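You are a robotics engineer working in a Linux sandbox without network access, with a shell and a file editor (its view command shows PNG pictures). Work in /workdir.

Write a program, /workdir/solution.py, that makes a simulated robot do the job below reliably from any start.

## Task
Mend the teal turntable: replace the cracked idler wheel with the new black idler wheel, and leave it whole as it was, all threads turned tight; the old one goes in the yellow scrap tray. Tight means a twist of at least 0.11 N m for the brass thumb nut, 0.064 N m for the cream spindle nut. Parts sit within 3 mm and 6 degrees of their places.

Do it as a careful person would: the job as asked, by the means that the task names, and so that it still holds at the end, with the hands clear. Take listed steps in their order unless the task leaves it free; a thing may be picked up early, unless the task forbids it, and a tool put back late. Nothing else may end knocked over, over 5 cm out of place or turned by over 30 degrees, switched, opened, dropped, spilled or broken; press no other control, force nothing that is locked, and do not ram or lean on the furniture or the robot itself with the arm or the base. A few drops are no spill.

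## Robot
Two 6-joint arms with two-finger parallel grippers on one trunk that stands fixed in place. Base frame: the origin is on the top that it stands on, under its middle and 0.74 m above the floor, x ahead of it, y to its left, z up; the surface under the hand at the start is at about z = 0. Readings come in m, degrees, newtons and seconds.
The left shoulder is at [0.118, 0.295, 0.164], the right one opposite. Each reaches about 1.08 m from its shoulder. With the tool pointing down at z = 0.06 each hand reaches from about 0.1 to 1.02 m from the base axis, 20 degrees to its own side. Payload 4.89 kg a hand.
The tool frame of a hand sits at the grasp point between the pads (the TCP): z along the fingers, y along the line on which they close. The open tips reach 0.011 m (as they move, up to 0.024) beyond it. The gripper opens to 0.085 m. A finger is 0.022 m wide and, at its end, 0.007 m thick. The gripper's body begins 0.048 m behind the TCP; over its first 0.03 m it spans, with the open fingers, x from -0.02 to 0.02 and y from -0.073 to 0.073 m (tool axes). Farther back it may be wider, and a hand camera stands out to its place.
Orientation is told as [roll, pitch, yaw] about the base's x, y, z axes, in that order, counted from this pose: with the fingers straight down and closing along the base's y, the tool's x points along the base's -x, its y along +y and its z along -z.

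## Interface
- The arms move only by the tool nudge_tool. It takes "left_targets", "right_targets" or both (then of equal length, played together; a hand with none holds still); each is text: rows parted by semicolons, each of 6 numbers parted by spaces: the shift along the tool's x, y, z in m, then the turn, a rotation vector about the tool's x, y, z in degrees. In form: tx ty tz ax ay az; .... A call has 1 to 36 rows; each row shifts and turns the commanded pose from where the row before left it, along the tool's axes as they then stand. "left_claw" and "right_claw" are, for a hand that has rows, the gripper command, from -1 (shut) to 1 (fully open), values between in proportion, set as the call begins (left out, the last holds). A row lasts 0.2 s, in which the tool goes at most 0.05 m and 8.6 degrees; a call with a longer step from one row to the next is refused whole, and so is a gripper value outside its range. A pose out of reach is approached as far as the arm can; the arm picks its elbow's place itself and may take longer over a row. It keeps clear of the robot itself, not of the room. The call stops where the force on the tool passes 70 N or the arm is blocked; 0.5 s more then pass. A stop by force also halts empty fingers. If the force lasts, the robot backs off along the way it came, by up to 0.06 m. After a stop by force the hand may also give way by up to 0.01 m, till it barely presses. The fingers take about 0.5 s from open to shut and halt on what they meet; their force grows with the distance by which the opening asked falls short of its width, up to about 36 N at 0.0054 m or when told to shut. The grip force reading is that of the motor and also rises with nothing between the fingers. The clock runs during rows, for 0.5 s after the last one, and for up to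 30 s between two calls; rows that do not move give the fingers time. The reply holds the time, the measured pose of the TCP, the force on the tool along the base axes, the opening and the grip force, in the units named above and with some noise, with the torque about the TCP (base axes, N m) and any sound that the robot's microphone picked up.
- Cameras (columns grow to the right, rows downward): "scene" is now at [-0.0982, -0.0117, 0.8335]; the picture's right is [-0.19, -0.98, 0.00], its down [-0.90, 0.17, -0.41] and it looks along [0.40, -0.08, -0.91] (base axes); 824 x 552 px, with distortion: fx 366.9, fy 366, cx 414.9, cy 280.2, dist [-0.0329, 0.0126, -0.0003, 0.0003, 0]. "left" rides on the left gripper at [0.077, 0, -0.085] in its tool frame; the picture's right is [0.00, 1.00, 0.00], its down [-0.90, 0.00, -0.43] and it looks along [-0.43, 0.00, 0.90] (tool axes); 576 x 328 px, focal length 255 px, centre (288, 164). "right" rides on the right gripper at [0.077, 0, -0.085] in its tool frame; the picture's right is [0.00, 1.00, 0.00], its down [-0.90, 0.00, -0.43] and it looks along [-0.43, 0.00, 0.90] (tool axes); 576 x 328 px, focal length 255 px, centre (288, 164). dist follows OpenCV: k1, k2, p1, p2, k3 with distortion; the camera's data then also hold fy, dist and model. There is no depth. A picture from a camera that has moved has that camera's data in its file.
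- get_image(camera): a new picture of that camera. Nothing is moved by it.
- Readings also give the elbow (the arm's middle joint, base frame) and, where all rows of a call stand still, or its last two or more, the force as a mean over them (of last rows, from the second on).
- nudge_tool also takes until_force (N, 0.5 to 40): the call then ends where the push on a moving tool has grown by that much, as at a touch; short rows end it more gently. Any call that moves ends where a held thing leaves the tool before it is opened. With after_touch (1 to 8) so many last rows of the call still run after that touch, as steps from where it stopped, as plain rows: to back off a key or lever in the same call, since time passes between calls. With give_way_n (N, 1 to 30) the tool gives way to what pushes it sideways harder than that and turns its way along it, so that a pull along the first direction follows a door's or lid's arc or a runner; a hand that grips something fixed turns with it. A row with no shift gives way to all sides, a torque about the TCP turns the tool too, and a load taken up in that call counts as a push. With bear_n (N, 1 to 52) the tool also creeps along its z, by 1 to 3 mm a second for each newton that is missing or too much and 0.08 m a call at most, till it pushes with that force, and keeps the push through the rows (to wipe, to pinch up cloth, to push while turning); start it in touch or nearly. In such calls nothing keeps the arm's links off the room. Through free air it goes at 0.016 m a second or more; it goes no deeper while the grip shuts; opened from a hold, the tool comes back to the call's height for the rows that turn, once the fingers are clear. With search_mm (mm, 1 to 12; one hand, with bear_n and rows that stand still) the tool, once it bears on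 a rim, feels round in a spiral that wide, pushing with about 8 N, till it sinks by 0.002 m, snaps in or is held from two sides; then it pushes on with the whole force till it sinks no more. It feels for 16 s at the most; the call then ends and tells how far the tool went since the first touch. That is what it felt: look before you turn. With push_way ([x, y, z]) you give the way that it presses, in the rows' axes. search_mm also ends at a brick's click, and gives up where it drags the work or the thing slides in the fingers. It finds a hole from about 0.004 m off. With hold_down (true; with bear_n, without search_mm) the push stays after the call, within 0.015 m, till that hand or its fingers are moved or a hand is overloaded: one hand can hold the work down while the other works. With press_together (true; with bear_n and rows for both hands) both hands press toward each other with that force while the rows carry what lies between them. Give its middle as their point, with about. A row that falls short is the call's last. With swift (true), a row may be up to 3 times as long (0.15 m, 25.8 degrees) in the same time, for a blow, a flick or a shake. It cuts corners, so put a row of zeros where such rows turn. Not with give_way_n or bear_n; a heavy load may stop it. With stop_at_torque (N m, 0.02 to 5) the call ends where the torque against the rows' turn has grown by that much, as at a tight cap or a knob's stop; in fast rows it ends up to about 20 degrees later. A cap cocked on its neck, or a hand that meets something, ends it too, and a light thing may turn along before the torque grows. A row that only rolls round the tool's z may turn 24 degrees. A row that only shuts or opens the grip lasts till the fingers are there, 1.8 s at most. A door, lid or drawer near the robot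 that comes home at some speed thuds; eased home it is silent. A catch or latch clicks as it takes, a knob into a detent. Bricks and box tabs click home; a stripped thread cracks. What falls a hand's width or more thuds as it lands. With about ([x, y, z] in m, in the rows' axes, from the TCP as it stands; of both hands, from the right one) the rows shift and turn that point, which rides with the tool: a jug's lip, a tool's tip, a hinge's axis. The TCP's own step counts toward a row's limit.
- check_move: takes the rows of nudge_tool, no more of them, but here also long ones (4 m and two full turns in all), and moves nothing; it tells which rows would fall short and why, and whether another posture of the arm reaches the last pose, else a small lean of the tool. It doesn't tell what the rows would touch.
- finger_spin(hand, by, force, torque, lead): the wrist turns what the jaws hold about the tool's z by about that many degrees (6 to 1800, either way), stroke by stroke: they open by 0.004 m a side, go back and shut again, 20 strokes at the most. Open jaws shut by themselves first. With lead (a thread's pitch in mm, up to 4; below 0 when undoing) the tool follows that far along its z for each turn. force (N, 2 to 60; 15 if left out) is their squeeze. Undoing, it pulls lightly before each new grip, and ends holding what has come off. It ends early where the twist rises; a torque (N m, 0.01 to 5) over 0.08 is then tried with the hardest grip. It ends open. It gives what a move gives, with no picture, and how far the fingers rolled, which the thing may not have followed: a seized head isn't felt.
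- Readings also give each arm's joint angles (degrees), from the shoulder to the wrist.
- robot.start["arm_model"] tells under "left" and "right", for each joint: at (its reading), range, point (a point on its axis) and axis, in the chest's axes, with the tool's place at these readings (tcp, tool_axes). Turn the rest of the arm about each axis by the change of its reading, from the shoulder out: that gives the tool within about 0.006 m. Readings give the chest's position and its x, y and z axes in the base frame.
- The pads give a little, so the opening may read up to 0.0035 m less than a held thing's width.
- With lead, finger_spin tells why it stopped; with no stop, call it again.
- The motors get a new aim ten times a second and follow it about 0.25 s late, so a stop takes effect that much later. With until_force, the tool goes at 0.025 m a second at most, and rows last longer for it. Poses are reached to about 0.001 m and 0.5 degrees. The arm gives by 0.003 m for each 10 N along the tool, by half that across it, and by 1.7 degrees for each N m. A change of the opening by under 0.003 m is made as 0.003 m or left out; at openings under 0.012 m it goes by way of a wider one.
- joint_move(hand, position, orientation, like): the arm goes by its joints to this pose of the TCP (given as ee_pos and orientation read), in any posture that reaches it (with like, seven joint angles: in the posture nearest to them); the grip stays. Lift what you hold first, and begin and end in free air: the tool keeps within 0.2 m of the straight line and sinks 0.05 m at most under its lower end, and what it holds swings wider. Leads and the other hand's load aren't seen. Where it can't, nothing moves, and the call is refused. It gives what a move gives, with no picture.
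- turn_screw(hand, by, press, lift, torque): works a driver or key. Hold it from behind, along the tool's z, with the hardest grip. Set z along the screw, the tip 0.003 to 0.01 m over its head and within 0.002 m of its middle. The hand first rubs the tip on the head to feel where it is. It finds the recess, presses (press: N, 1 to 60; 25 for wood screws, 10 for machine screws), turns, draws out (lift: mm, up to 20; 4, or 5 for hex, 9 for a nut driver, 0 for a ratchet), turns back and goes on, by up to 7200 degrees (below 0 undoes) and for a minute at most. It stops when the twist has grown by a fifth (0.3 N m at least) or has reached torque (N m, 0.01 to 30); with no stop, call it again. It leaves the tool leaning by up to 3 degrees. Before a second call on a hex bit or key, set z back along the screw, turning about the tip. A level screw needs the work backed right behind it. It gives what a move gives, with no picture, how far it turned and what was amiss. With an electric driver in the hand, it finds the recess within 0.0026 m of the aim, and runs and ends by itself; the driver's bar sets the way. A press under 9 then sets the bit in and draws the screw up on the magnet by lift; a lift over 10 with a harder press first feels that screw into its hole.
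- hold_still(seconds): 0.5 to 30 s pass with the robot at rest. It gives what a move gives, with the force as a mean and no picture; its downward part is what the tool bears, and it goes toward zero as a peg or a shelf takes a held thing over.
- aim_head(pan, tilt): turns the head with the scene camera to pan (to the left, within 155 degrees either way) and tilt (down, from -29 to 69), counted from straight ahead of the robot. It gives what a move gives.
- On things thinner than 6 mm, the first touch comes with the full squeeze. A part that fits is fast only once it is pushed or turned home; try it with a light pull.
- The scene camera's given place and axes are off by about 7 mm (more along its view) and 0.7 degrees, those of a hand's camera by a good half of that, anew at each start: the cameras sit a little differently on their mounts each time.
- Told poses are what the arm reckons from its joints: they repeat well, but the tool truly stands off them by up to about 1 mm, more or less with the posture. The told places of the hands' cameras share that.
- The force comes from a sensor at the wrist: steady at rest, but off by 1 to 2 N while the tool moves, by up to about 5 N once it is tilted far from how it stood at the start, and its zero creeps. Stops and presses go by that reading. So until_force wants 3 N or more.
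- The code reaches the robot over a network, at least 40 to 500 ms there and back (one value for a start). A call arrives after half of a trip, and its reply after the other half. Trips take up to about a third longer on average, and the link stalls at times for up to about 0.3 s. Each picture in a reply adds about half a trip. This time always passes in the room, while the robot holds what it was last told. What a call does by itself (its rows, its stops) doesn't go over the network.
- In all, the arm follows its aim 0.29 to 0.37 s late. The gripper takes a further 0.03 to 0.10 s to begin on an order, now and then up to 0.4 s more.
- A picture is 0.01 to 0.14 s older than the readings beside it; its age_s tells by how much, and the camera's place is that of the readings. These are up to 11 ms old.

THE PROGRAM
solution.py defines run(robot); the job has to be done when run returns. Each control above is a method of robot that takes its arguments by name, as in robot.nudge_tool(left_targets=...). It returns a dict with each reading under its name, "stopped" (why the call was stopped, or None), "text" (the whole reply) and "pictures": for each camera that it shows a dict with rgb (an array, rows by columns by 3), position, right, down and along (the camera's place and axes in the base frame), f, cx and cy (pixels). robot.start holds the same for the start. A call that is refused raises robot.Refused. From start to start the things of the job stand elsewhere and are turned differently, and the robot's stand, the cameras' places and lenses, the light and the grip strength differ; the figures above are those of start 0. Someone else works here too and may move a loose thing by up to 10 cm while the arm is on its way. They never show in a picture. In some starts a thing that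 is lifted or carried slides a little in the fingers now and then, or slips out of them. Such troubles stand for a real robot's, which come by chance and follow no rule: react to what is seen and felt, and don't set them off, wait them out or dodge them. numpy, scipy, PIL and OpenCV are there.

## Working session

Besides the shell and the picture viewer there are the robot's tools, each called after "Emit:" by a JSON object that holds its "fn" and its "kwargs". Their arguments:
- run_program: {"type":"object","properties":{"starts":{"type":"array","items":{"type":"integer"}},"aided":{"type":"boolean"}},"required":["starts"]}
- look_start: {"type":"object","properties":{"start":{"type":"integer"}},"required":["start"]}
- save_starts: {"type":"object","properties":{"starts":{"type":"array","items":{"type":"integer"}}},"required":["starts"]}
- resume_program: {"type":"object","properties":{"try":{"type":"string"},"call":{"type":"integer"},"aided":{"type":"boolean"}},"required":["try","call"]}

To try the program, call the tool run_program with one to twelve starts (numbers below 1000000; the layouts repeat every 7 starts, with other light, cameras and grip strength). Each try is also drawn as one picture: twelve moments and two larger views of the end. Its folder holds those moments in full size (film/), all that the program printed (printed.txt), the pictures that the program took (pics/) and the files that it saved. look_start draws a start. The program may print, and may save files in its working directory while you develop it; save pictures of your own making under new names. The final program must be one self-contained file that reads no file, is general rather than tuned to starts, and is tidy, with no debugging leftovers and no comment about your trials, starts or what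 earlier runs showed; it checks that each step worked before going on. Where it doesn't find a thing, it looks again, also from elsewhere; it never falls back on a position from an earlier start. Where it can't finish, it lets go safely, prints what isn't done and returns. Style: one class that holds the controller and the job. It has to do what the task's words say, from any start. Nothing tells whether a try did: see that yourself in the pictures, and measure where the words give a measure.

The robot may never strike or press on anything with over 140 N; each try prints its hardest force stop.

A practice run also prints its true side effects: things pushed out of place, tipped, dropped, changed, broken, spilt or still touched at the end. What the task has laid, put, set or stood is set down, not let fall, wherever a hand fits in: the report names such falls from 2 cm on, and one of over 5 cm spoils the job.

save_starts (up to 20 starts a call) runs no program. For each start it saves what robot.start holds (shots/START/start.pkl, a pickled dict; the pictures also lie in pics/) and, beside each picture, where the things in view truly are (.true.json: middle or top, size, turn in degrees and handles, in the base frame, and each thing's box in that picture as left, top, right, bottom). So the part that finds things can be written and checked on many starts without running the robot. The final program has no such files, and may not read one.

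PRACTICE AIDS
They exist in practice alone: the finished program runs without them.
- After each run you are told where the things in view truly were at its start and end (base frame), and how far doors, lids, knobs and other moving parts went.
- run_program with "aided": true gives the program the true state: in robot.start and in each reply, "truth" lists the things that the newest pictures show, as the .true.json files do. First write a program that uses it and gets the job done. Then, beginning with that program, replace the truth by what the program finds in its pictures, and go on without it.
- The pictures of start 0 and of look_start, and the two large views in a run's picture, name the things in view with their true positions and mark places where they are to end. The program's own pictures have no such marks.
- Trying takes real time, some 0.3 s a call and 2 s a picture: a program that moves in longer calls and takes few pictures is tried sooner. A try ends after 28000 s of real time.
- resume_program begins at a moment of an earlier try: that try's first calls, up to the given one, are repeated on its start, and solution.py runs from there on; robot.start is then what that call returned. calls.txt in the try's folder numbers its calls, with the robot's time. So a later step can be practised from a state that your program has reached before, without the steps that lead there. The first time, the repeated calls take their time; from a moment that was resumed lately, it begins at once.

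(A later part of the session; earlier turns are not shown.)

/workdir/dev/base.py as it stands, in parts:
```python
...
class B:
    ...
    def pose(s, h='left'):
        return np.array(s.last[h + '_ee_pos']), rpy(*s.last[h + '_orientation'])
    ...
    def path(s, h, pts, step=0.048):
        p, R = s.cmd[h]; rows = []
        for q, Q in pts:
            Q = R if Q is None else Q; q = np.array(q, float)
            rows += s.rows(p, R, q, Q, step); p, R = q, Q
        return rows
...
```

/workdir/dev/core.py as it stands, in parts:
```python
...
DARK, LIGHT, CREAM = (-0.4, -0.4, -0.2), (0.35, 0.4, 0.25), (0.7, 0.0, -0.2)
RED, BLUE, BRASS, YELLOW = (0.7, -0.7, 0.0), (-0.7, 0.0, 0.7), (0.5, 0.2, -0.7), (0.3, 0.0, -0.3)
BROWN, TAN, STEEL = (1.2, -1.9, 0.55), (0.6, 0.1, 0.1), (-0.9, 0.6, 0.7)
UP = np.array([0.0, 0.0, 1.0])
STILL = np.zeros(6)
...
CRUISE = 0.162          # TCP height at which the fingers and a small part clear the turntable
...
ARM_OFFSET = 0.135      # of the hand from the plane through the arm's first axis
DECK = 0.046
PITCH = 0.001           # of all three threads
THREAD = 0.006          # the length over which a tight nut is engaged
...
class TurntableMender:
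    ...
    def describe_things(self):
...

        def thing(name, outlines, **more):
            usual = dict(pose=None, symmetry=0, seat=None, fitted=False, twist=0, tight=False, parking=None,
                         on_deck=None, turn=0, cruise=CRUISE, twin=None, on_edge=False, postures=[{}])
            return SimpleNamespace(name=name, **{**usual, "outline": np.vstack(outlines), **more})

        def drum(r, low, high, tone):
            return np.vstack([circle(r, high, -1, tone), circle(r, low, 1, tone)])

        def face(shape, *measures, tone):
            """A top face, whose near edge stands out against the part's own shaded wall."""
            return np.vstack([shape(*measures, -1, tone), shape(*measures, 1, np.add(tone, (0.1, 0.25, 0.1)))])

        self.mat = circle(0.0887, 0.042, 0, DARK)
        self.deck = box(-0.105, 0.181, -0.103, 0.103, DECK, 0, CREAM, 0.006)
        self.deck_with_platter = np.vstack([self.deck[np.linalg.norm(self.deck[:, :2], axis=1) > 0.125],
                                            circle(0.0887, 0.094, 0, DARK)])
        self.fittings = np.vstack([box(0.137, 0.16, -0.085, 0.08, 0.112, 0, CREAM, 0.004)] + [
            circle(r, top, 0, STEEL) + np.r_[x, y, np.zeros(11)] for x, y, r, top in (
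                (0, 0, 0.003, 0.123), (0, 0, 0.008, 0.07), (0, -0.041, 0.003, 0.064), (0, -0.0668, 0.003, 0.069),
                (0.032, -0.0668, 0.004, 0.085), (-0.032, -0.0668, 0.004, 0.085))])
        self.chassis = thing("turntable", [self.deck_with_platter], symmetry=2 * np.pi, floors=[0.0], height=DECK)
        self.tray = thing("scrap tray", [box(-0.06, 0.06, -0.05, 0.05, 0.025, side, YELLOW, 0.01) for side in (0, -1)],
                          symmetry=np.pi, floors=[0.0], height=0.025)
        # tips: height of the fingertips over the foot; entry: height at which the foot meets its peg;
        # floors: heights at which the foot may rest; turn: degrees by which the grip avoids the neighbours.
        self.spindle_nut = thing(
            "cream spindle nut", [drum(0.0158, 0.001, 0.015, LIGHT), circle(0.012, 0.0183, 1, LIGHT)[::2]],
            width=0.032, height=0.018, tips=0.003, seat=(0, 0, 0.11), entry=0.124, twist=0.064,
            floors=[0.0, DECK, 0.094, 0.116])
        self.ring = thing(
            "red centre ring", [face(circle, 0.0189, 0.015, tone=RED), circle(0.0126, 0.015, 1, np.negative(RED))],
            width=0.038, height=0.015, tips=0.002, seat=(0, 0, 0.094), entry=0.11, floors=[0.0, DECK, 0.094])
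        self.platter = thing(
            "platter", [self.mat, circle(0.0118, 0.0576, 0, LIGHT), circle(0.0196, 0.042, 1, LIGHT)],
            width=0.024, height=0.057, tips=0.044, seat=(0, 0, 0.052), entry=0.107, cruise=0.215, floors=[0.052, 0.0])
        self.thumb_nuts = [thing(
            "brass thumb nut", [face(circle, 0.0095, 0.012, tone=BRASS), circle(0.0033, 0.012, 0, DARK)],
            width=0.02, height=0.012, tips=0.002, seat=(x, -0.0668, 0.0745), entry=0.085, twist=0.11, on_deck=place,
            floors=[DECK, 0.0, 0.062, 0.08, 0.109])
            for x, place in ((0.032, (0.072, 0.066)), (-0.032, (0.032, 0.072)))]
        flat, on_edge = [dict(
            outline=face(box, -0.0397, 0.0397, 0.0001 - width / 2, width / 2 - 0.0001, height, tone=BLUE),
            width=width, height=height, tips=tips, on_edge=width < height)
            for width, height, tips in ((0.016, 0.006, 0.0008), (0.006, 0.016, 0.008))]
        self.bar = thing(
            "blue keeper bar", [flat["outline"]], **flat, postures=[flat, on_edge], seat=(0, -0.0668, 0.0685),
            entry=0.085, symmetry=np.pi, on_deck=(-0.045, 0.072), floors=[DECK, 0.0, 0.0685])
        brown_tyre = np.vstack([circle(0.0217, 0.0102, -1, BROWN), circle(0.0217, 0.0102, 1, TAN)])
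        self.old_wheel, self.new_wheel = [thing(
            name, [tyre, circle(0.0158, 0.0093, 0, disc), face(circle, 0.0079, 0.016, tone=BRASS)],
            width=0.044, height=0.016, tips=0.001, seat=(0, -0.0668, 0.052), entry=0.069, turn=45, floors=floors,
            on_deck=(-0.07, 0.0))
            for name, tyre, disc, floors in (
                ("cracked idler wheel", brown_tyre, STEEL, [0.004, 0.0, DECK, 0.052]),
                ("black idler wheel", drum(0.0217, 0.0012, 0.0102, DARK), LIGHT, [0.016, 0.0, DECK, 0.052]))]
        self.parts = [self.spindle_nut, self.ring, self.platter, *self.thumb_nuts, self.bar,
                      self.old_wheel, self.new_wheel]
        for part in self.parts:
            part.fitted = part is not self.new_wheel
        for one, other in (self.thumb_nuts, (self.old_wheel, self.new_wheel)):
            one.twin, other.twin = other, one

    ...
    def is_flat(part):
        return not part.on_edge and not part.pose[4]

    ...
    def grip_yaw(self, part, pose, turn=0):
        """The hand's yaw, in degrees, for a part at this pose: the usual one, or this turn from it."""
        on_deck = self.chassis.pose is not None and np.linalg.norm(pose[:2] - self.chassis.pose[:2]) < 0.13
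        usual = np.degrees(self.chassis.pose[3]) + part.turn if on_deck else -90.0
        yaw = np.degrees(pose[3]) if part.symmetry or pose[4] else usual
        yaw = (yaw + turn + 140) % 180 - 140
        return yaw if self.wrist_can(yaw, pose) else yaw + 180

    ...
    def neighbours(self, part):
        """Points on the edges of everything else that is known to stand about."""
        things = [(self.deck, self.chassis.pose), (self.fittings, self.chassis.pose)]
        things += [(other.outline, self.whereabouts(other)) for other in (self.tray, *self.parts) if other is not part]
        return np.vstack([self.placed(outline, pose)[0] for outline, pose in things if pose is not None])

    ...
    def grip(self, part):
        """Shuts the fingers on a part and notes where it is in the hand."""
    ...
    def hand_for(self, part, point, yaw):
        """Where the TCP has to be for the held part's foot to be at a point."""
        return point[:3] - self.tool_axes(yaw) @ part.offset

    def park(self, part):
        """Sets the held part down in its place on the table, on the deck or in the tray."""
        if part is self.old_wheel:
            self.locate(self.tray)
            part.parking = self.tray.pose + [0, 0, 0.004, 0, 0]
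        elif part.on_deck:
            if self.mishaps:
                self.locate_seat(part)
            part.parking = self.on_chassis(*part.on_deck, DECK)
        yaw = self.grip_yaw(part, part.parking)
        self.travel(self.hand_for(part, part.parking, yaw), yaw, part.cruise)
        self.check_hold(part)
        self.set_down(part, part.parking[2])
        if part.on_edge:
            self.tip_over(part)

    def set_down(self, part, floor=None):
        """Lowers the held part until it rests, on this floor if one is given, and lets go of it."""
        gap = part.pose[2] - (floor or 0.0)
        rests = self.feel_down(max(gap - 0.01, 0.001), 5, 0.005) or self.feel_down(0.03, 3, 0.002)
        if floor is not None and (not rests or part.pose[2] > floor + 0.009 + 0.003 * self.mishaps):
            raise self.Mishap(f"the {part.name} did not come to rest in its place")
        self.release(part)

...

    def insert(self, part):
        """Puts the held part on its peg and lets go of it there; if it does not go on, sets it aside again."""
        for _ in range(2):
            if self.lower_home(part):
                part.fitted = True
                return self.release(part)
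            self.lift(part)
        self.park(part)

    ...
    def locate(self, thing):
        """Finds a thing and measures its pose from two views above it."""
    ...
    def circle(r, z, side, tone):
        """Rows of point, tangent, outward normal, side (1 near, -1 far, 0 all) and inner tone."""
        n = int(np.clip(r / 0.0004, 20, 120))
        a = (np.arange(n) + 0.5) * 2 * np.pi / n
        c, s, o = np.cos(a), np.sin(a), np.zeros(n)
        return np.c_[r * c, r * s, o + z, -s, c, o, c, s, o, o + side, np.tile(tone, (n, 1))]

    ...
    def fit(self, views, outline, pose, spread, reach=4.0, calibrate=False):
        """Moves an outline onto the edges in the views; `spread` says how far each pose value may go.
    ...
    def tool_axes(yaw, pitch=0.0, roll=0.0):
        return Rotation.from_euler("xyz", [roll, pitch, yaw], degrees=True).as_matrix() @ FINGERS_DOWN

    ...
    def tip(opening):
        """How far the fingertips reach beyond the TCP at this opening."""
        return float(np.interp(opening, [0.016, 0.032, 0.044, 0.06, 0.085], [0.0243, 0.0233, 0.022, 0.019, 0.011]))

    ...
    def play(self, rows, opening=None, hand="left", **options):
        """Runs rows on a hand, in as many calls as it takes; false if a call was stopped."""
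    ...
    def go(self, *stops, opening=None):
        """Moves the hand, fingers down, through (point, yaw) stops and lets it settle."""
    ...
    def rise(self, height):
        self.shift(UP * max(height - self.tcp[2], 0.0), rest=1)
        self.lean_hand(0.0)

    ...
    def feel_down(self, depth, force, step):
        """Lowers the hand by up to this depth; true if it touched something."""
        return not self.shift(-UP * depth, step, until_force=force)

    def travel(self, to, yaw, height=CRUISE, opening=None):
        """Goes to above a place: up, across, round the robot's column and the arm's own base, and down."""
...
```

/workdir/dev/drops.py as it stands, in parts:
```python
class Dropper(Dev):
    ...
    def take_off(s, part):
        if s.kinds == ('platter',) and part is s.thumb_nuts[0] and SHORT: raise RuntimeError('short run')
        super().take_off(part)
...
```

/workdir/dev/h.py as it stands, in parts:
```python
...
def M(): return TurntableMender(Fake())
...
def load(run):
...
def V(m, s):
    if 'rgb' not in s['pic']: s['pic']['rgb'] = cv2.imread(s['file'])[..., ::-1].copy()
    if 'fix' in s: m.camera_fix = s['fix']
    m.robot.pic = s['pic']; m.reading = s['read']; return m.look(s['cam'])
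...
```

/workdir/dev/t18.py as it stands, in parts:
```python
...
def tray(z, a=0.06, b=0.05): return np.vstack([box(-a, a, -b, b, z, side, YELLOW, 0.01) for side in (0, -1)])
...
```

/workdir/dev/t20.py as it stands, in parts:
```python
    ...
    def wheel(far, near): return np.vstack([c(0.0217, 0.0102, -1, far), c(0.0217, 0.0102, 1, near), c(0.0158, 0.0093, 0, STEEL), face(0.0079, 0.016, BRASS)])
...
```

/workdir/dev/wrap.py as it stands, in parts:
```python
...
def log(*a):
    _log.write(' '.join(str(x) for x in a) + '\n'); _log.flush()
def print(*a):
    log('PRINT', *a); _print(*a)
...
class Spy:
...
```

View /workdir/v/a.png

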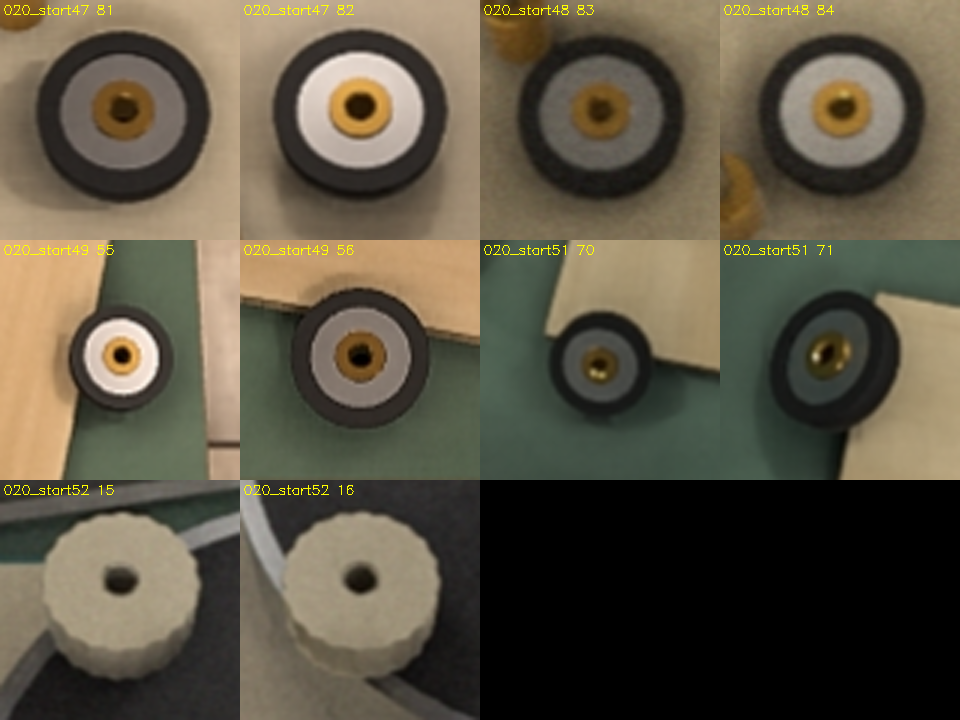

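```bash
cd /workdir/dev && python3 - <<'E'
s=open('core.py').read()
def rep(a,b):
    global s
    assert s.count(a)==1,(a,s.count(a)); s=s.replace(a,b)
def between(a,b,new):
    global s
    i=s.index(a); j=s.index(b,i); s=s[:i]+new+s[j:]
between('''        def thing(name, outlines, **more):''','''        def drum(''','''        def thing(name, outlines, fallen=None, **more):
            values = dict(outline=np.vstack(outlines), pose=None, symmetry=0, seat=None, fitted=False, twist=0,
                          tight=False, parking=None, on_deck=None, turn=0, cruise=CRUISE, twin=None, on_edge=False,
                          upturned=False)
            values.update(more)
            postures = [{key: values[key] for key in fallen}, fallen] if fallen else [{}]
            return SimpleNamespace(name=name, postures=postures, **values)

''')
rep('''        self.mat = circle(0.0887''','''        def wheel(tyre, disc, rise=0.0):
            rim = np.vstack([tyre, circle(0.0158, 0.0093, 0, disc)])
            rim[:, 2] += rise
            return np.vstack([rim, face(circle, 0.0079, 0.016, tone=BRASS)])

        self.mat = circle(0.0887''')
rep('''        # floors: heights at which the foot may rest; turn: degrees by which the grip avoids the neighbours.
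''','''        # floors: heights at which the foot may rest; turn: degrees by which the grip avoids the neighbours;
        # fallen: what differs when it has landed on its edge or upside down.
''')
rep('''            floors=[0.0, DECK, 0.094, 0.116])
''','''            floors=[0.0, DECK, 0.094, 0.116], fallen=dict(
                outline=np.vstack([drum(0.0158, 0.004, 0.0178, LIGHT), circle(0.0034, 0.018, 0, DARK)]), upturned=True))
''')
between('''        flat, on_edge = [dict(''','''        self.parts = [''','''        self.bar = thing(
            "blue keeper bar", [face(box, -0.0397, 0.0397, -0.0079, 0.0079, 0.006, tone=BLUE)],
            width=0.016, height=0.006, tips=0.0008, seat=(0, -0.0668, 0.0685), entry=0.085, symmetry=np.pi,
            on_deck=(-0.045, 0.072), floors=[DECK, 0.0, 0.0685], fallen=dict(
                outline=face(box, -0.0397, 0.0397, -0.0029, 0.0029, 0.016, tone=BLUE),
                width=0.006, height=0.016, tips=0.008, on_edge=True))
        brown_tyre = np.vstack([circle(0.0217, 0.0102, -1, BROWN), circle(0.0217, 0.0102, 1, TAN)])
        self.old_wheel, self.new_wheel = [thing(
            name, [wheel(tyre, disc)], width=0.044, height=0.016, tips=0.001, seat=(0, -0.0668, 0.052), entry=0.069,
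            turn=45, on_deck=(-0.07, 0.0), floors=[floor, 0.0, DECK, 0.052],
            fallen=dict(outline=wheel(tyre, disc, 0.0046), upturned=way_up_matters))
            for name, tyre, disc, floor, way_up_matters in (
                ("cracked idler wheel", brown_tyre, STEEL, 0.004, False),
                ("black idler wheel", drum(0.0217, 0.0012, 0.0102, DARK), LIGHT, 0.016, True))]
''')
rep("return not part.on_edge and not part.pose[4]","return not (part.on_edge or part.upturned or part.pose[4])")
open('core.py','w').write(s)
E
cat > t_up.py <<'E'
import sys; sys.path.insert(0,'/workdir/dev')
from h import *
import re
from multiprocessing import Pool
def job(run):
    S=load(run); out=[]; pics=[]
    for l in open(f'/workdir/runs/{run}/log.txt'):
        if '  pic ' in l: pics.append(int(l.split()[2]))
        if 'LOCATED' in l and re.search('LOCATED (cream|black|cracked)',l):
            key=l.split('LOCATED ')[1].split()[0]; m=M(); m.mishaps=1
            th={'cream':m.spindle_nut,'black':m.new_wheel,'cracked':m.old_wheel}[key]
            p=np.array([float(x) for x in l.split('[')[1].split(']')[0].split()])/1e3
            tr=[t for t in S[pics[-1]]['truth'] if key in t['name'] and 'tilt' in t]
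            tilt=tr[0]['tilt'] if tr else -1
            views=[V(m,S[i]) for i in pics[-2:]]
            q=[m.fit(views,po['outline'],np.r_[p,0,0],[.004,.004,.004,0,0],8) for po in th.postures]
            out.append((key,tilt,round(q[0][1],2),round(q[1][1],2),run,pics[-1],round(q[0][0][2]*1e3,1),round(q[1][0][2]*1e3,1)))
    return out
if __name__=='__main__':
    runs=[f.split('/')[-2] for f in sorted(glob.glob('/workdir/runs/0[12][0-9]_start*/shots.pkl')) if int(f.split('/')[-2][:3])>=15]
    with Pool(2,maxtasksperchild=2) as p: R=sum(p.map(job,runs,1),[])
    for key in ('cream','black','cracked'):
        up=sorted([r for r in R if r[0]==key and r[1]<100],key=lambda r:r[2]-r[3]); dn=sorted([r for r in R if r[0]==key and r[1]>=100],key=lambda r:r[3]-r[2])
        print(key,'upright',len(up),'median margin %.2f'%np.median([r[2]-r[3] for r in up])); [print('   ',r[1:]) for r in up[:5]]
        print(key,'upturned',len(dn)); [print('   ',r[1:]) for r in dn[:8]]
E
time python3 t_up.py
```

```text
cream upright 241 median margin 0.30
    (0, 0.63, 0.44, '021_start59', 130, np.float64(116.3), np.float64(113.5))
    (0, 0.8, 0.59, '016_start38', 160, np.float64(110.6), np.float64(107.7))
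    (-1, 0.89, 0.67, '015_start25', 103, np.float64(116.8), np.float64(113.9))
    (-1, 0.9, 0.68, '019_start500', 104, np.float64(116.6), np.float64(113.8))
    (0, 0.87, 0.65, '020_start48', 9, np.float64(111.2), np.float64(108.4))
cream upturned 7
    (180, 0.86, 0.98, '020_start52', 135, np.float64(3.6), np.float64(0.8))
    (180, 0.82, 0.95, '020_start52', 16, np.float64(96.8), np.float64(94.0))
    (180, 0.85, 0.98, '020_start52', 19, np.float64(3.6), np.float64(0.8))
    (180, 0.84, 0.97, '020_start52', 124, np.float64(3.1), np.float64(0.3))
    (180, 0.84, 0.97, '020_start52', 146, np.float64(2.9), np.float64(0.1))
    (180, 0.84, 0.98, '020_start52', 157, np.float64(3.1), np.float64(0.2))
    (180, 0.81, 0.96, '020_start52', 113, np.float64(2.8), np.float64(-0.0))
black upright 95 median margin 0.11
    (0, 0.88, 0.8, '020_start50', 69, np.float64(51.9), np.float64(47.3))
    (-1, 0.91, 0.83, '015_start26', 54, np.float64(51.9), np.float64(47.4))
    (-1, 0.93, 0.85, '019_start510', 57, np.float64(52.0), np.float64(47.5))
    (0, 0.91, 0.83, '020_start44', 69, np.float64(52.1), np.float64(47.6))
    (0, 0.91, 0.83, '022_start62', 69, np.float64(51.5), np.float64(47.0))
black upturned 12
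    (180, 0.82, 0.89, '020_start48', 110, np.float64(51.4), np.float64(46.9))
    (180, 0.84, 0.92, '020_start48', 84, np.float64(51.9), np.float64(47.3))
    (180, 0.82, 0.9, '020_start48', 123, np.float64(52.0), np.float64(47.4))
    (180, 0.85, 0.94, '020_start47', 82, np.float64(51.4), np.float64(46.8))
    (180, 0.85, 0.95, '020_start47', 108, np.float64(51.9), np.float64(47.3))
    (180, 0.85, 0.95, '020_start47', 121, np.float64(52.0), np.float64(47.5))
    (180, 0.8, 0.9, '020_start48', 97, np.float64(51.8), np.float64(47.3))
    (172, 0.82, 0.92, '020_start49', 57, np.float64(7.0), np.float64(2.3))
cracked upright 100 median margin 0.11
    (-1, 0.91, 0.85, '015_start33', 44, np.float64(3.2), np.float64(-1.0))
    (-1, 0.86, 0.79, '019_start523', 39, np.float64(52.4), np.float64(48.1))
    (0, 0.92, 0.85, '022_start66', 58, np.float64(3.5), np.float64(-0.4))
    (0, 0.89, 0.81, '016_start39', 39, np.float64(51.8), np.float64(47.4))
    (0, 0.89, 0.81, '020_start44', 55, np.float64(52.1), np.float64(47.7))
cracked upturned 0
real	0m17.246s
user	0m30.663s
sys	0m1.537s
```

```bash
cd /workdir/dev && python3 - <<'E'
s=open('core.py').read()
def rep(a,b):
    global s
    assert s.count(a)==1,(a,s.count(a)); s=s.replace(a,b)
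rep('''        """Sets the held part down in its place on the table, on the deck or in the tray."""
        if part is self.old_wheel:
''','''        """Sets the held part down in its place on the table, on the deck or in the tray."""
        if part.upturned:
            return self.turn_over(part)
        if part is self.old_wheel:
''')
rep('''    def insert(self, part):''','''    def turn_over(self, part):
        """Turns the held part the other way up on the platter's mat: a quarter turn onto its rim and,
        with a new grip, another."""
        self.locate(self.platter)
        yaw = self.grip_yaw(self.platter, self.platter.pose)
        place = self.platter.pose[:3] + UP * MAT + self.tool_axes(yaw) @ [0.045, -0.04, 0]
        self.travel(self.hand_for(part, place, yaw), yaw, self.platter.cruise)
        self.set_down(part, place[2])

        def hold_middle(height, lean):
            self.lean = lean
            self.go((place + UP * height - self.tool_axes(yaw, lean)[:, 2] * (self.tip(part.width) - 0.003), yaw))

        for height in (0.0105, part.width / 2):
            hold_middle(height, 45)
            self.grip(part)
            hold_middle(0.035, 45)
            hold_middle(0.035, -45)
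            self.feel_down(0.03, 3, 0.002)
            self.play([STILL] * 2, opening=part.width + 0.005)
        self.rise(CRUISE)

    def insert(self, part):''')
rep("DECK = 0.046\n","DECK = 0.046            # height of the turntable's top\nMAT = 0.042             # height of the platter's top over its foot\n")
rep("self.mat = circle(0.0887, 0.042, 0, DARK)","self.mat = circle(0.0887, MAT, 0, DARK)")
rep("circle(0.0196, 0.042, 1, LIGHT)","circle(0.0196, MAT, 1, LIGHT)")
rep("floors=[floor, 0.0, DECK, 0.052],","floors=[floor, 0.0, DECK, 0.052],")
open('core.py','w').write(s)
print(max(map(len,s.split('\n'))))
E
cat > flips.py <<'E'

class Flipper(Dev):
    done = ()
    def flip(s, part):
        s.done += (part.name,); s.mishaps += 1; log('PRINT FLIP', part.name); s.turn_over(part)
    def park(s, part):
        if part is s.spindle_nut and part.name not in s.done: return s.flip(part)
        super().park(part)
    def insert(s, part):
        if part is s.new_wheel and part.name not in s.done: return s.flip(part)
        super().insert(part)
    def take_off(s, part):
        if part is s.ring and SHORT: raise RuntimeError('short run')
        super().take_off(part)
    def put_on(s, part):
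        if part is s.bar: raise RuntimeError('short run')
        super().put_on(part)
def run(robot):
    spy = Spy(robot); m = spy.m = Flipper(spy)
    try: m.run()
    except Exception: print(traceback.format_exc())
    pickle.dump(spy.shots, open('shots.pkl', 'wb'))
E
(cat core.py wrap.py flips.py; echo; echo "SHORT=False") > ../solution.py && python3 -m py_compile ../solution.py && echo ok
```

```text
120
ok
```

Emit:
{"fn": "run_program", "kwargs": {"starts": [56,57,59], "aided": true}}

```text
start 56: the program ran to its end; ended at 2641 s after 742 calls; force stops 0; side effects: rp idler on the floor; picture: runs/026_start56/film.png
truly, at the start (base frame, m): teal turntable middle [0.209, 0.067, 0.062], turned -97.0 degrees; black idler wheel middle [0.037, -0.232, 0.024], turned -101.0 degrees; turntable platter middle [0.213, 0.105, 0.081], turned -97.0 degrees; red centre ring middle [0.213, 0.105, 0.101], turned -97.0 degrees; cream spindle nut middle [0.213, 0.105, 0.119], turned -97.0 degrees; yellow scrap tray top [0.23, -0.192, 0.004], turned -113.0 degrees; turntable leaflet middle [0.457, 0.027, 0.133], turned -88.0 degrees; orange flannel middle [0.596, 0.442, 0.007], its own corners [[0.685, 0.589, 0.001], [0.535, 0.593, 0.001], [0.523, 0.293, 0.001], [0.622, 0.293, 0.021]], 40% lying open
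truly, at the end (base frame, m): teal turntable middle [0.157, 0.045, 0.062], turned -85.0 degrees; turntable platter middle [0.153, 0.083, 0.081], turned -81.0 degrees; cream spindle nut middle [0.16, 0.149, 0.11], turned -152.0 degrees; yellow scrap tray top [0.23, -0.192, 0.004], turned -113.0 degrees; spare part board middle [0.036, -0.232, 0.013], turned -101.0 degrees
Trying again: the fingers missed the cream spindle nut.
Trying again: the fingers touched something before they were round the cream spindle nut.
Trying again: the hand did not get to its place.
Trying again: the fingers touched something before they were round the cream spindle nut.
Trying again: the fingers missed the cream spindle nut.
Trying again: the fingers touched something before they were round the cream spindle nut.
Trying again: the hand did not get to its place.
Trying again: the hand did not get to its place.
Trying again: the hand did not get to its place.
Trying again: the hand did not get to its place.
Trying again: the fingers touched something before they were round the cream spindle nut.
Trying again: the hand did not get to its place.
Stopped: the cream spindle nut could not be set aside. Not done: take off the cream spindle nut; take off the red centre ring; take off the platter; take off the first brass thumb nut; take off the second brass thumb nut; take off the blue keeper bar; put the cracked wheel in the scrap tray; fit the new wheel; fit the blue keeper bar; screw on the first brass thumb nut; screw on the second brass thumb nut; fit the platter; fit the red centre ring; screw on the cream spindle nut.

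start 57: the program ran to its end; ended at 697 s after 390 calls; force stops 0; side effects: none; picture: runs/026_start57/film.png
truly, at the start (base frame, m): teal turntable middle [0.194, 0.004, 0.062], turned -91.0 degrees; black idler wheel middle [0.082, -0.247, 0.024], turned -84.0 degrees; turntable platter middle [0.195, 0.042, 0.081], turned -91.0 degrees; red centre ring middle [0.195, 0.042, 0.101], turned -91.0 degrees; cream spindle nut middle [0.195, 0.042, 0.119], turned -91.0 degrees; yellow scrap tray top [0.238, -0.29, 0.004], turned -93.0 degrees; turntable leaflet middle [0.434, 0.023, 0.133], turned -93.0 degrees; red bead middle [0.51, -0.4, 0.014], turned -8.0 degrees
truly, at the end (base frame, m): teal turntable middle [0.194, 0.004, 0.062], turned -91.0 degrees; black idler wheel middle [0.128, 0.043, 0.06], turned -67.0 degrees; blue keeper bar middle [0.268, 0.083, 0.049], turned -93.0 degrees; turntable platter middle [0.345, 0.53, 0.029], turned -90.0 degrees; brass thumb nut middle [0.267, 0.007, 0.052], turned -144.0 degrees; brass thumb nut middle [0.26, -0.034, 0.052], turned -138.0 degrees; cracked idler wheel middle [0.239, -0.29, 0.012], turned -135.0 degrees; yellow scrap tray top [0.238, -0.29, 0.004], turned -93.0 degrees; turntable leaflet middle [0.434, 0.023, 0.133], turned -93.0 degrees; spare part board middle [0.082, -0.247, 0.013], turned -84.0 degrees
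Trying again: the fingers missed the cream spindle nut.
Trying again: the blue keeper bar slipped out of the fingers.
Trying again: the hand did not get to its place.
Stopped: short run. Not done: fit the blue keeper bar; screw on the first brass thumb nut; screw on the second brass thumb nut; fit the platter; fit the red centre ring; screw on the cream spindle nut.

start 59: the program ran to its end; ended at 1945 s after 577 calls; force stops 0; side effects: none; picture: runs/026_start59/film.png
truly, at the start (base frame, m): teal turntable middle [0.184, 0.075, 0.062], turned -94.0 degrees; black idler wheel middle [0.064, -0.219, 0.024], turned -93.0 degrees; turntable platter middle [0.187, 0.113, 0.081], turned -94.0 degrees; red centre ring middle [0.187, 0.113, 0.101], turned -94.0 degrees; cream spindle nut middle [0.187, 0.113, 0.119], turned -94.0 degrees; yellow scrap tray top [0.256, -0.213, 0.004], turned -98.0 degrees; turntable leaflet middle [0.451, 0.059, 0.133], turned -83.0 degrees; orange flannel middle [0.596, 0.442, 0.007], its own corners [[0.685, 0.589, 0.001], [0.535, 0.593, 0.001], [0.523, 0.293, 0.001], [0.622, 0.293, 0.021]], 40% lying open
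truly, at the end (base frame, m): teal turntable middle [0.184, 0.075, 0.062], turned -94.0 degrees; black idler wheel middle [0.066, -0.217, 0.024], turned -83.0 degrees; turntable platter middle [0.187, 0.113, 0.081], turned -94.0 degrees; red centre ring middle [0.187, 0.113, 0.101], turned -94.0 degrees; cream spindle nut middle [0.148, 0.166, 0.11], turned 177.0 degrees; yellow scrap tray top [0.256, -0.213, 0.004], turned -98.0 degrees; spare part board middle [0.066, -0.217, 0.013], turned -93.0 degrees; yellow scrap tray middle [0.256, -0.213, 0.013], turned -98.0 degrees
Trying again: the hand did not get to its place.
Trying again: the hand did not get to its place.
Trying again: the fingers touched something before they were round the cream spindle nut.
Trying again: the fingers touched something before they were round the cream spindle nut.
Trying again: the fingers touched something before they were round the cream spindle nut.
Trying again: the fingers touched something before they were round the cream spindle nut.
Trying again: the fingers touched something before they were round the cream spindle nut.
Trying again: the hand did not get to its place.
Trying again: the fingers touched something before they were round the cream spindle nut.
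Trying again: the fingers missed the cream spindle nut.
Trying again: the fingers touched something before they were round the cream spindle nut.
Trying again: the fingers touched something before they were round the cream spindle nut.
Stopped: the cream spindle nut could not be set aside. Not done: take off the cream spindle nut; take off the red centre ring; take off the platter; take off the first brass thumb nut; take off the second brass thumb nut; take off the blue keeper bar; put the cracked wheel in the scrap tray; fit the new wheel; fit the blue keeper bar; screw on the first brass thumb nut; screw on the second brass thumb nut; fit the platter; fit the red centre ring; screw on the cream spindle nut.
```

```bash
cd /workdir && cp dev/core_023.py solution.py && for s in 56 57 59; do echo "--- $s"; awk '/PRINT FLIP cream/{f=1} f' runs/026_start$s/log.txt | grep -v "fit \|  pic \|approach<" | cut -c1-200 | sed -n 4,24p; done
```

```text
--- 56
     LOCATED platter [212.8 104.6 52.0]   fitted off seat [0.0 -0.1 0.0] [([0.213, 0.105], [0.052, 0.109], 0)]
57 t122 travel<turn_over<flip [177.6 153.0 215.1] 0.1 -0.2 -96.5 j-58 F 0.6 -0.4 -0.2 T 0.01 o31.6 39
58 t126 set_down<turn_over<flip [178.4 153.2 131.6] 0.2 -0.2 -96.6 j-58 F 0.5 -0.1 0.8 T 0.02 o31.6 39
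59 t128 set_down<turn_over<flip [178.5 153.0 120.5] 0.2 -0.2 -96.6 j-58 F 0.8 -0.1 1.4 T 0.02 o31.6 39 stopped in row 8 (left hand): the force on the tool changed by as much
60 t130 release<set_down<turn_over [178.5 153.1 120.5] 0.2 -0.2 -96.6 j-58 F 0.6 0.1 0.7 T 0.02 o41.2 0
61 t131 release<set_down<turn_over [178.3 153.1 139.4] 0.2 -0.2 -96.6 j-58 F 0.3 -0.4 0.0 T 0.0 o41.2 0
62 t133 hold_middle<turn_over<flip [176.6 139.5 119.5] 0.3 45.2 -96.1 j-26 F 2.6 -6.2 0.2 T 0.35 o41.2 0
63 t135 grip<turn_over<flip [176.5 139.5 119.6] 0.2 45.2 -96.1 j-26 F 2.7 -6.3 0.4 T 0.41 o31.6 38
64 t136 hold_middle<turn_over<flip [176.3 139.8 143.0] 0.2 44.7 -96.2 j-27 F 3.0 -6.4 -0.4 T 0.38 o31.6 39
65 t139 hold_middle<turn_over<flip [179.1 164.1 142.7] -0.2 -33.8 -96.2 j-104 F -1.0 5.1 1.3 T 0.12 o31.6 38 left hand out of reach, approached as far as the arm can: row 10 (row 
66 t142 turn_over<flip<park [179.0 164.2 142.8] -0.3 -33.7 -96.1 j-104 F -0.6 5.1 0.8 T 0.1 o31.6 38
67 t144 turn_over<flip<park [179.0 164.2 142.8] -0.3 -33.7 -96.1 j-104 F -0.8 5.0 1.2 T 0.13 o37.5 0
68 t147 hold_middle<turn_over<flip [176.3 139.7 124.6] 0.3 45.1 -96.1 j-26 F 3.0 -6.1 -0.2 T 0.39 o37.2 0
69 t148 grip<turn_over<flip [176.3 139.7 124.7] 0.3 45.1 -96.1 j-26 F 2.6 -5.8 -0.1 T 0.36 o34.4 39
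70 t150 release<grip<turn_over [176.3 139.7 124.6] 0.3 45.1 -96.1 j-26 F 2.7 -5.8 -0.2 T 0.36 o41.2 0
71 t151 release<grip<turn_over [176.1 140.1 143.3] 0.3 45.0 -96.1 j-26 F 2.9 -5.9 -0.5 T 0.36 o41.2 0
PRINT Trying again: the fingers missed the cream spindle nut.
72 t152 rise<recover<take_off [176.4 139.8 162.4] 0.3 45.0 -96.1 j-26 F 3.0 -6.4 -0.7 T 0.38 o41.2 0
73 t154 lean_hand<rise<recover [176.4 139.7 162.0] 0.0 0.0 -96.1 j-55 F 0.2 0.2 0.6 T 0.0 o41.2 0
74 t156 travel<locate<locate [177.7 153.3 162.0] 0.0 0.0 -6.4 j32 F 0.7 -0.6 0.4 T 0.0 o58.0 0
     spot cream spindle nut 0.012 []
--- 57
     LOCATED platter [195.5 41.6 52.0]   fitted off seat [-0.0 0.1 0.0] [([0.195, 0.042], [0.052, 0.109], 0)]
57 t120 travel<turn_over<flip [157.5 88.7 215.4] 0.0 0.2 -91.8 j-41 F 0.1 -0.7 -1.0 T 0.0 o31.6 42
58 t124 set_down<turn_over<flip [157.2 87.9 130.8] 0.0 0.2 -91.8 j-41 F 0.6 -0.7 -0.1 T 0.0 o31.6 42
59 t126 set_down<turn_over<flip [157.4 87.7 119.4] 0.0 0.1 -91.8 j-41 F 0.1 -1.0 0.4 T 0.0 o31.6 42 stopped in row 8 (left hand): the force on the tool changed by as much
60 t128 release<set_down<turn_over [157.4 87.7 119.4] 0.0 0.1 -91.8 j-41 F 0.0 -0.8 -0.2 T -0.01 o41.2 0
61 t129 release<set_down<turn_over [157.3 88.1 138.7] 0.0 0.1 -91.8 j-41 F 0.4 -0.7 -0.8 T -0.02 o41.2 0
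62 t131 hold_middle<turn_over<flip [155.8 73.1 118.1] -0.3 44.8 -92.1 j-20 F -1.2 0.6 -0.1 T -0.16 o41.2 0
63 t132 grip<turn_over<flip [155.7 73.1 118.2] -0.3 44.8 -92.1 j-20 F -1.3 0.6 0.2 T -0.15 o31.2 41
64 t133 hold_middle<turn_over<flip [156.7 73.8 143.5] 0.5 45.2 -91.6 j-19 F -0.6 0.7 -1.0 T -0.11 o31.2 42
65 t136 hold_middle<turn_over<flip [157.9 99.6 143.4] -0.2 -38.9 -91.6 j-72 F 0.7 -0.1 -2.4 T -0.03 o31.2 42 left hand out of reach, approached as far as the arm can: row 11 (row 
66 t140 turn_over<flip<park [157.8 99.7 143.2] -0.2 -38.8 -91.6 j-72 F 0.8 -0.2 -2.4 T -0.04 o31.2 41
67 t141 turn_over<flip<park [157.8 99.7 143.2] -0.2 -38.8 -91.6 j-72 F 0.7 -0.3 -2.2 T -0.02 o37.2 0
68 t144 hold_middle<turn_over<flip [155.8 73.0 124.6] 0.1 45.0 -91.5 j-19 F -0.6 0.9 -0.2 T -0.09 o37.2 0
69 t145 grip<turn_over<flip [155.7 73.1 124.5] 0.1 45.0 -91.5 j-19 F -0.6 1.1 -0.1 T -0.12 o0.0 30
70 t146 release<grip<turn_over [155.7 73.0 124.5] 0.1 45.0 -91.5 j-19 F -0.6 1.1 -0.2 T -0.09 o40.8 0
71 t148 release<grip<turn_over [155.7 73.0 143.2] 0.1 45.0 -91.5 j-19 F -0.8 0.7 -0.3 T -0.14 o40.8 0
PRINT Trying again: the fingers missed the cream spindle nut.
72 t149 rise<recover<take_off [155.8 73.3 162.0] 0.1 45.0 -91.5 j-19 F -0.5 0.7 -0.7 T -0.09 o40.8 0
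73 t151 lean_hand<rise<recover [155.8 73.0 162.2] -0.1 0.1 -91.5 j-39 F 0.4 -0.4 -0.8 T 0.01 o40.8 0
74 t153 travel<locate<locate [157.3 88.1 162.2] -0.1 0.1 -1.6 j49 F 0.3 -0.6 -0.7 T 0.0 o58.0 0
     spot cream spindle nut 0.012 []
--- 59
     LOCATED platter [186.4 113.4 52.0]   fitted off seat [0.0 -0.2 0.0] [([0.187, 0.113], [0.052, 0.109], 0)]
57 t127 travel<turn_over<flip [149.6 161.1 215.6] -0.4 0.3 -93.5 j-52 F 0.6 -0.1 0.1 T 0.02 o31.9 32
58 t131 set_down<turn_over<flip [149.4 160.9 130.4] -0.3 0.2 -93.5 j-52 F 0.0 0.5 0.5 T 0.01 o31.9 33
59 t134 set_down<turn_over<flip [149.2 161.0 120.2] -0.3 0.2 -93.5 j-52 F 0.2 0.5 1.0 T 0.01 o31.9 32 stopped in row 8 (left hand): the force on the tool changed by as much
60 t135 release<set_down<turn_over [149.2 161.0 120.2] -0.3 0.2 -93.5 j-52 F -0.1 0.6 0.5 T 0.02 o40.3 0
61 t136 release<set_down<turn_over [149.2 161.0 139.1] -0.3 0.2 -93.5 j-52 F 0.3 0.6 -0.2 T 0.0 o40.3 0
62 t139 hold_middle<turn_over<flip [148.4 145.5 118.5] 0.0 44.9 -93.1 j-23 F 0.8 3.0 -2.3 T 0.18 o40.3 0
63 t140 grip<turn_over<flip [148.4 145.5 118.7] 0.0 44.9 -93.1 j-23 F 0.7 2.8 -2.0 T 0.16 o31.9 32
64 t141 hold_middle<turn_over<flip [148.0 146.5 143.3] 0.0 44.9 -93.1 j-23 F 0.5 2.5 -1.8 T 0.12 o31.9 32
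65 t144 hold_middle<turn_over<flip [149.5 169.3 143.7] 0.2 -26.9 -93.2 j-89 F -0.4 -1.2 0.7 T -0.02 o31.9 32 left hand out of reach, approached as far as the arm can: row 10 (row 
66 t148 turn_over<flip<park [149.5 169.5 142.8] 0.2 -26.9 -93.1 j-89 F 0.2 -1.6 1.3 T -0.05 o31.9 32
67 t150 turn_over<flip<park [149.5 169.5 142.7] 0.2 -26.9 -93.1 j-89 F 0.1 -1.4 1.4 T -0.06 o37.6 0
68 t152 hold_middle<turn_over<flip [148.3 146.1 124.9] 0.0 45.0 -93.5 j-23 F 1.1 2.9 -2.0 T 0.2 o37.6 0
69 t154 grip<turn_over<flip [148.3 146.1 125.0] 0.0 45.0 -93.6 j-23 F 0.8 3.0 -1.6 T 0.17 o31.3 32
70 t155 hold_middle<turn_over<flip [148.1 146.7 143.0] 0.0 45.0 -93.1 j-22 F 0.8 2.7 -2.6 T 0.12 o31.3 32
71 t158 hold_middle<turn_over<flip [150.0 168.6 143.4] -0.1 -27.2 -92.9 j-89 F 0.2 -0.8 0.7 T -0.05 o31.3 32 left hand out of reach, approached as far as the arm can: row 10 (row 
PRINT Trying again: the hand did not get to its place.
72 t160 loosen<recover<take_off [150.0 168.7 143.4] -0.2 -27.2 -92.9 j-89 F 0.2 -0.8 0.9 T -0.05 o40.3 0
73 t161 rise<recover<take_off [149.3 162.8 160.7] -0.2 -27.2 -92.8 j-85 F 0.4 -0.6 0.8 T -0.07 o40.3 0
74 t163 lean_hand<rise<recover [149.2 163.4 161.4] 0.0 0.1 -93.0 j-52 F 0.0 0.1 0.7 T 0.0 o40.3 0
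75 t165 travel<locate<locate [148.7 160.5 161.2] 0.1 0.0 -3.3 j39 F 0.2 0.1 0.3 T 0.0 o58.4 0
```

```bash
cd /workdir && python3 - <<'E'
import re,sys,pickle,numpy as np
for run in ('026_start56','026_start59'):
    S=pickle.load(open(f'runs/{run}/shots.pkl','rb')); last={}
    print('---',run); prev=None
    for l in open(f'runs/{run}/log.txt'):
        if '  pic ' in l:
            for t in S[int(l.split()[2])]['truth']:
                if any(k in t['name'] for k in ('teal','black idler','red centre')) and 'centre' in t:
                    c=np.array(t['centre'])
                    if t['name'] in last and np.linalg.norm(c-last[t['name']])>0.003: print('   MOVED',t['name'],last[t['name']],c,'at',l.split()[0])
                    last[t['name']]=c
        m=re.search(r' F (\S+) (\S+) (\S+) T',l)
        if (m and np.linalg.norm([float(x) for x in m.groups()])>10) or 'heard' in l or 'blocked' in l: print(l[:170].rstrip())
        if 'LOCATED cream' in l: print(l[:140].rstrip())
E
echo; awk '/PRINT FLIP black/{f=1} f' runs/026_start57/log.txt | grep "hold_middle\|PRINT\|LOCATED\|turn_over<flip\|turn_over<park" | grep -v "set_down\|travel\|pic\|fit " | cut -c1-175 | head -40
```

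```text
--- 026_start56
     LOCATED cream spindle nut [212.9 104.7 110.6]   fitted off seat [0.1 0.0 0.6] [([0.213, 0.105], [0.11, 0.128], 0)]
   MOVED teal turntable [0.209 0.067 0.062] [0.157 0.045 0.062] at 212
   MOVED red centre ring [0.214 0.105 0.101] [0.153 0.083 0.101] at 212
     LOCATED cream spindle nut [33.0 -234.8 0.0]     [([0.16, 0.149], [0.093, 0.126], 90)]
     LOCATED cream spindle nut [38.5 -237.0 7.9] slant 18    [([0.16, 0.149], [0.093, 0.126], 90)]
     LOCATED cream spindle nut [36.1 -237.7 6.2] slant 18    [([0.16, 0.149], [0.093, 0.126], 90)]
     LOCATED cream spindle nut [38.0 -233.9 4.2] slant 5    [([0.16, 0.149], [0.093, 0.126], 90)]
     LOCATED cream spindle nut [39.5 -234.6 3.9] slant 11    [([0.16, 0.149], [0.093, 0.126], 90)]
     LOCATED cream spindle nut [38.6 -236.9 8.6] slant 23    [([0.16, 0.149], [0.093, 0.126], 90)]
     LOCATED cream spindle nut [38.3 -237.4 8.4] slant 23    [([0.16, 0.149], [0.093, 0.126], 90)]
     LOCATED cream spindle nut [35.3 -237.1 6.1] slant 17    [([0.16, 0.149], [0.093, 0.126], 90)]
     LOCATED cream spindle nut [39.3 -236.5 7.0] slant 20    [([0.16, 0.149], [0.093, 0.126], 90)]
     LOCATED cream spindle nut [39.0 -236.1 7.7] slant 16    [([0.16, 0.149], [0.093, 0.126], 90)]
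523 t1691 travel<locate<locate [39.5 -235.9 161.7] -0.1 0.2 38.0 j118 F 0.3 0.7 1.2 T 0.0 o58.0 0 heard: thud, thud, thud, thud
   MOVED black idler wheel [ 0.037 -0.232  0.024] [-1.153  0.048 -0.715] at 524
   MOVED black idler wheel [-1.153  0.048 -0.715] [-1.282 -0.01  -0.718] at 526
--- 026_start59
     LOCATED cream spindle nut [186.5 113.6 110.3]   fitted off seat [0.0 -0.0 0.3] [([0.187, 0.113], [0.11, 0.128], 0)]
     LOCATED cream spindle nut [149.3 167.8 94.0]     [([0.15, 0.168], [0.094, 0.112], 180)]
     LOCATED cream spindle nut [63.4 -220.9 3.8] slant 32    [([0.148, 0.166], [0.087, 0.132], 90)]
316 t1058 approach<straddle<take [58.6 -229.4 49.3] 0.0 31.8 -123.2 j-34 F -0.2 -1.1 12.5 T 0.04 o38.9 3
317 t1060 approach<straddle<take [58.7 -229.0 48.9] 0.2 32.0 -122.7 j-33 F 0.4 -2.0 15.0 T 0.04 o39.7 4
318 t1061 approach<straddle<take [58.6 -228.4 48.5] 0.4 32.2 -122.6 j-33 F 0.7 -2.2 18.4 T 0.07 o39.9 6
   MOVED black idler wheel [ 0.064 -0.219  0.024] [ 0.068 -0.216  0.024] at 323
     LOCATED cream spindle nut [68.0 -215.5 0.0] slant 29    [([0.148, 0.166], [0.087, 0.132], 90)]
     LOCATED cream spindle nut [64.6 -220.0 8.2] slant 16    [([0.148, 0.166], [0.087, 0.132], 90)]
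     LOCATED cream spindle nut [63.4 -220.5 8.6] slant 24    [([0.148, 0.166], [0.087, 0.132], 90)]
     LOCATED cream spindle nut [67.0 -220.9 6.7] slant 18    [([0.148, 0.166], [0.087, 0.132], 90)]
     LOCATED cream spindle nut [67.2 -221.2 4.1] slant 16    [([0.148, 0.166], [0.087, 0.132], 90)]
438 t1462 approach<straddle<take [66.2 -208.8 48.7] 0.1 -15.9 -86.2 j-10 F -0.7 -0.4 16.7 T -0.03 o39.7 3
     LOCATED cream spindle nut [66.6 -221.3 9.4] slant 18    [([0.148, 0.166], [0.087, 0.132], 90)]
     LOCATED cream spindle nut [68.1 -211.3 12.8] slant 16    [([0.148, 0.166], [0.087, 0.132], 90)]
     LOCATED cream spindle nut [64.8 -221.3 8.3] slant 17    [([0.148, 0.166], [0.087, 0.132], 90)]
     LOCATED cream spindle nut [64.7 -221.2 3.7] slant 14    [([0.148, 0.166], [0.087, 0.132], 90)]

PRINT FLIP black idler wheel
     LOCATED platter [345.8 529.9 0.0]     [([0.345, 0.53], [0.0, 0.057], 0)]
358 t648 hold_middle<turn_over<flip [305.4 567.6 74.2] 0.1 25.9 -89.9 j-135 F -0.8 -0.2 -0.6 T -0.07 o52.4 0 left hand out of reach, approached as far as the arm can: row 4 (r
PRINT Trying again: the hand did not get to its place.
     LOCATED black idler wheel [306.2 574.6 40.8]     [([0.305, 0.575], [0.042, 0.058], 0)]
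     LOCATED black idler wheel [128.1 42.9 52.0]   fitted off seat [-0.2 -0.1 0.0] [([0.128, 0.043], [0.052, 0.068], 0)]
```

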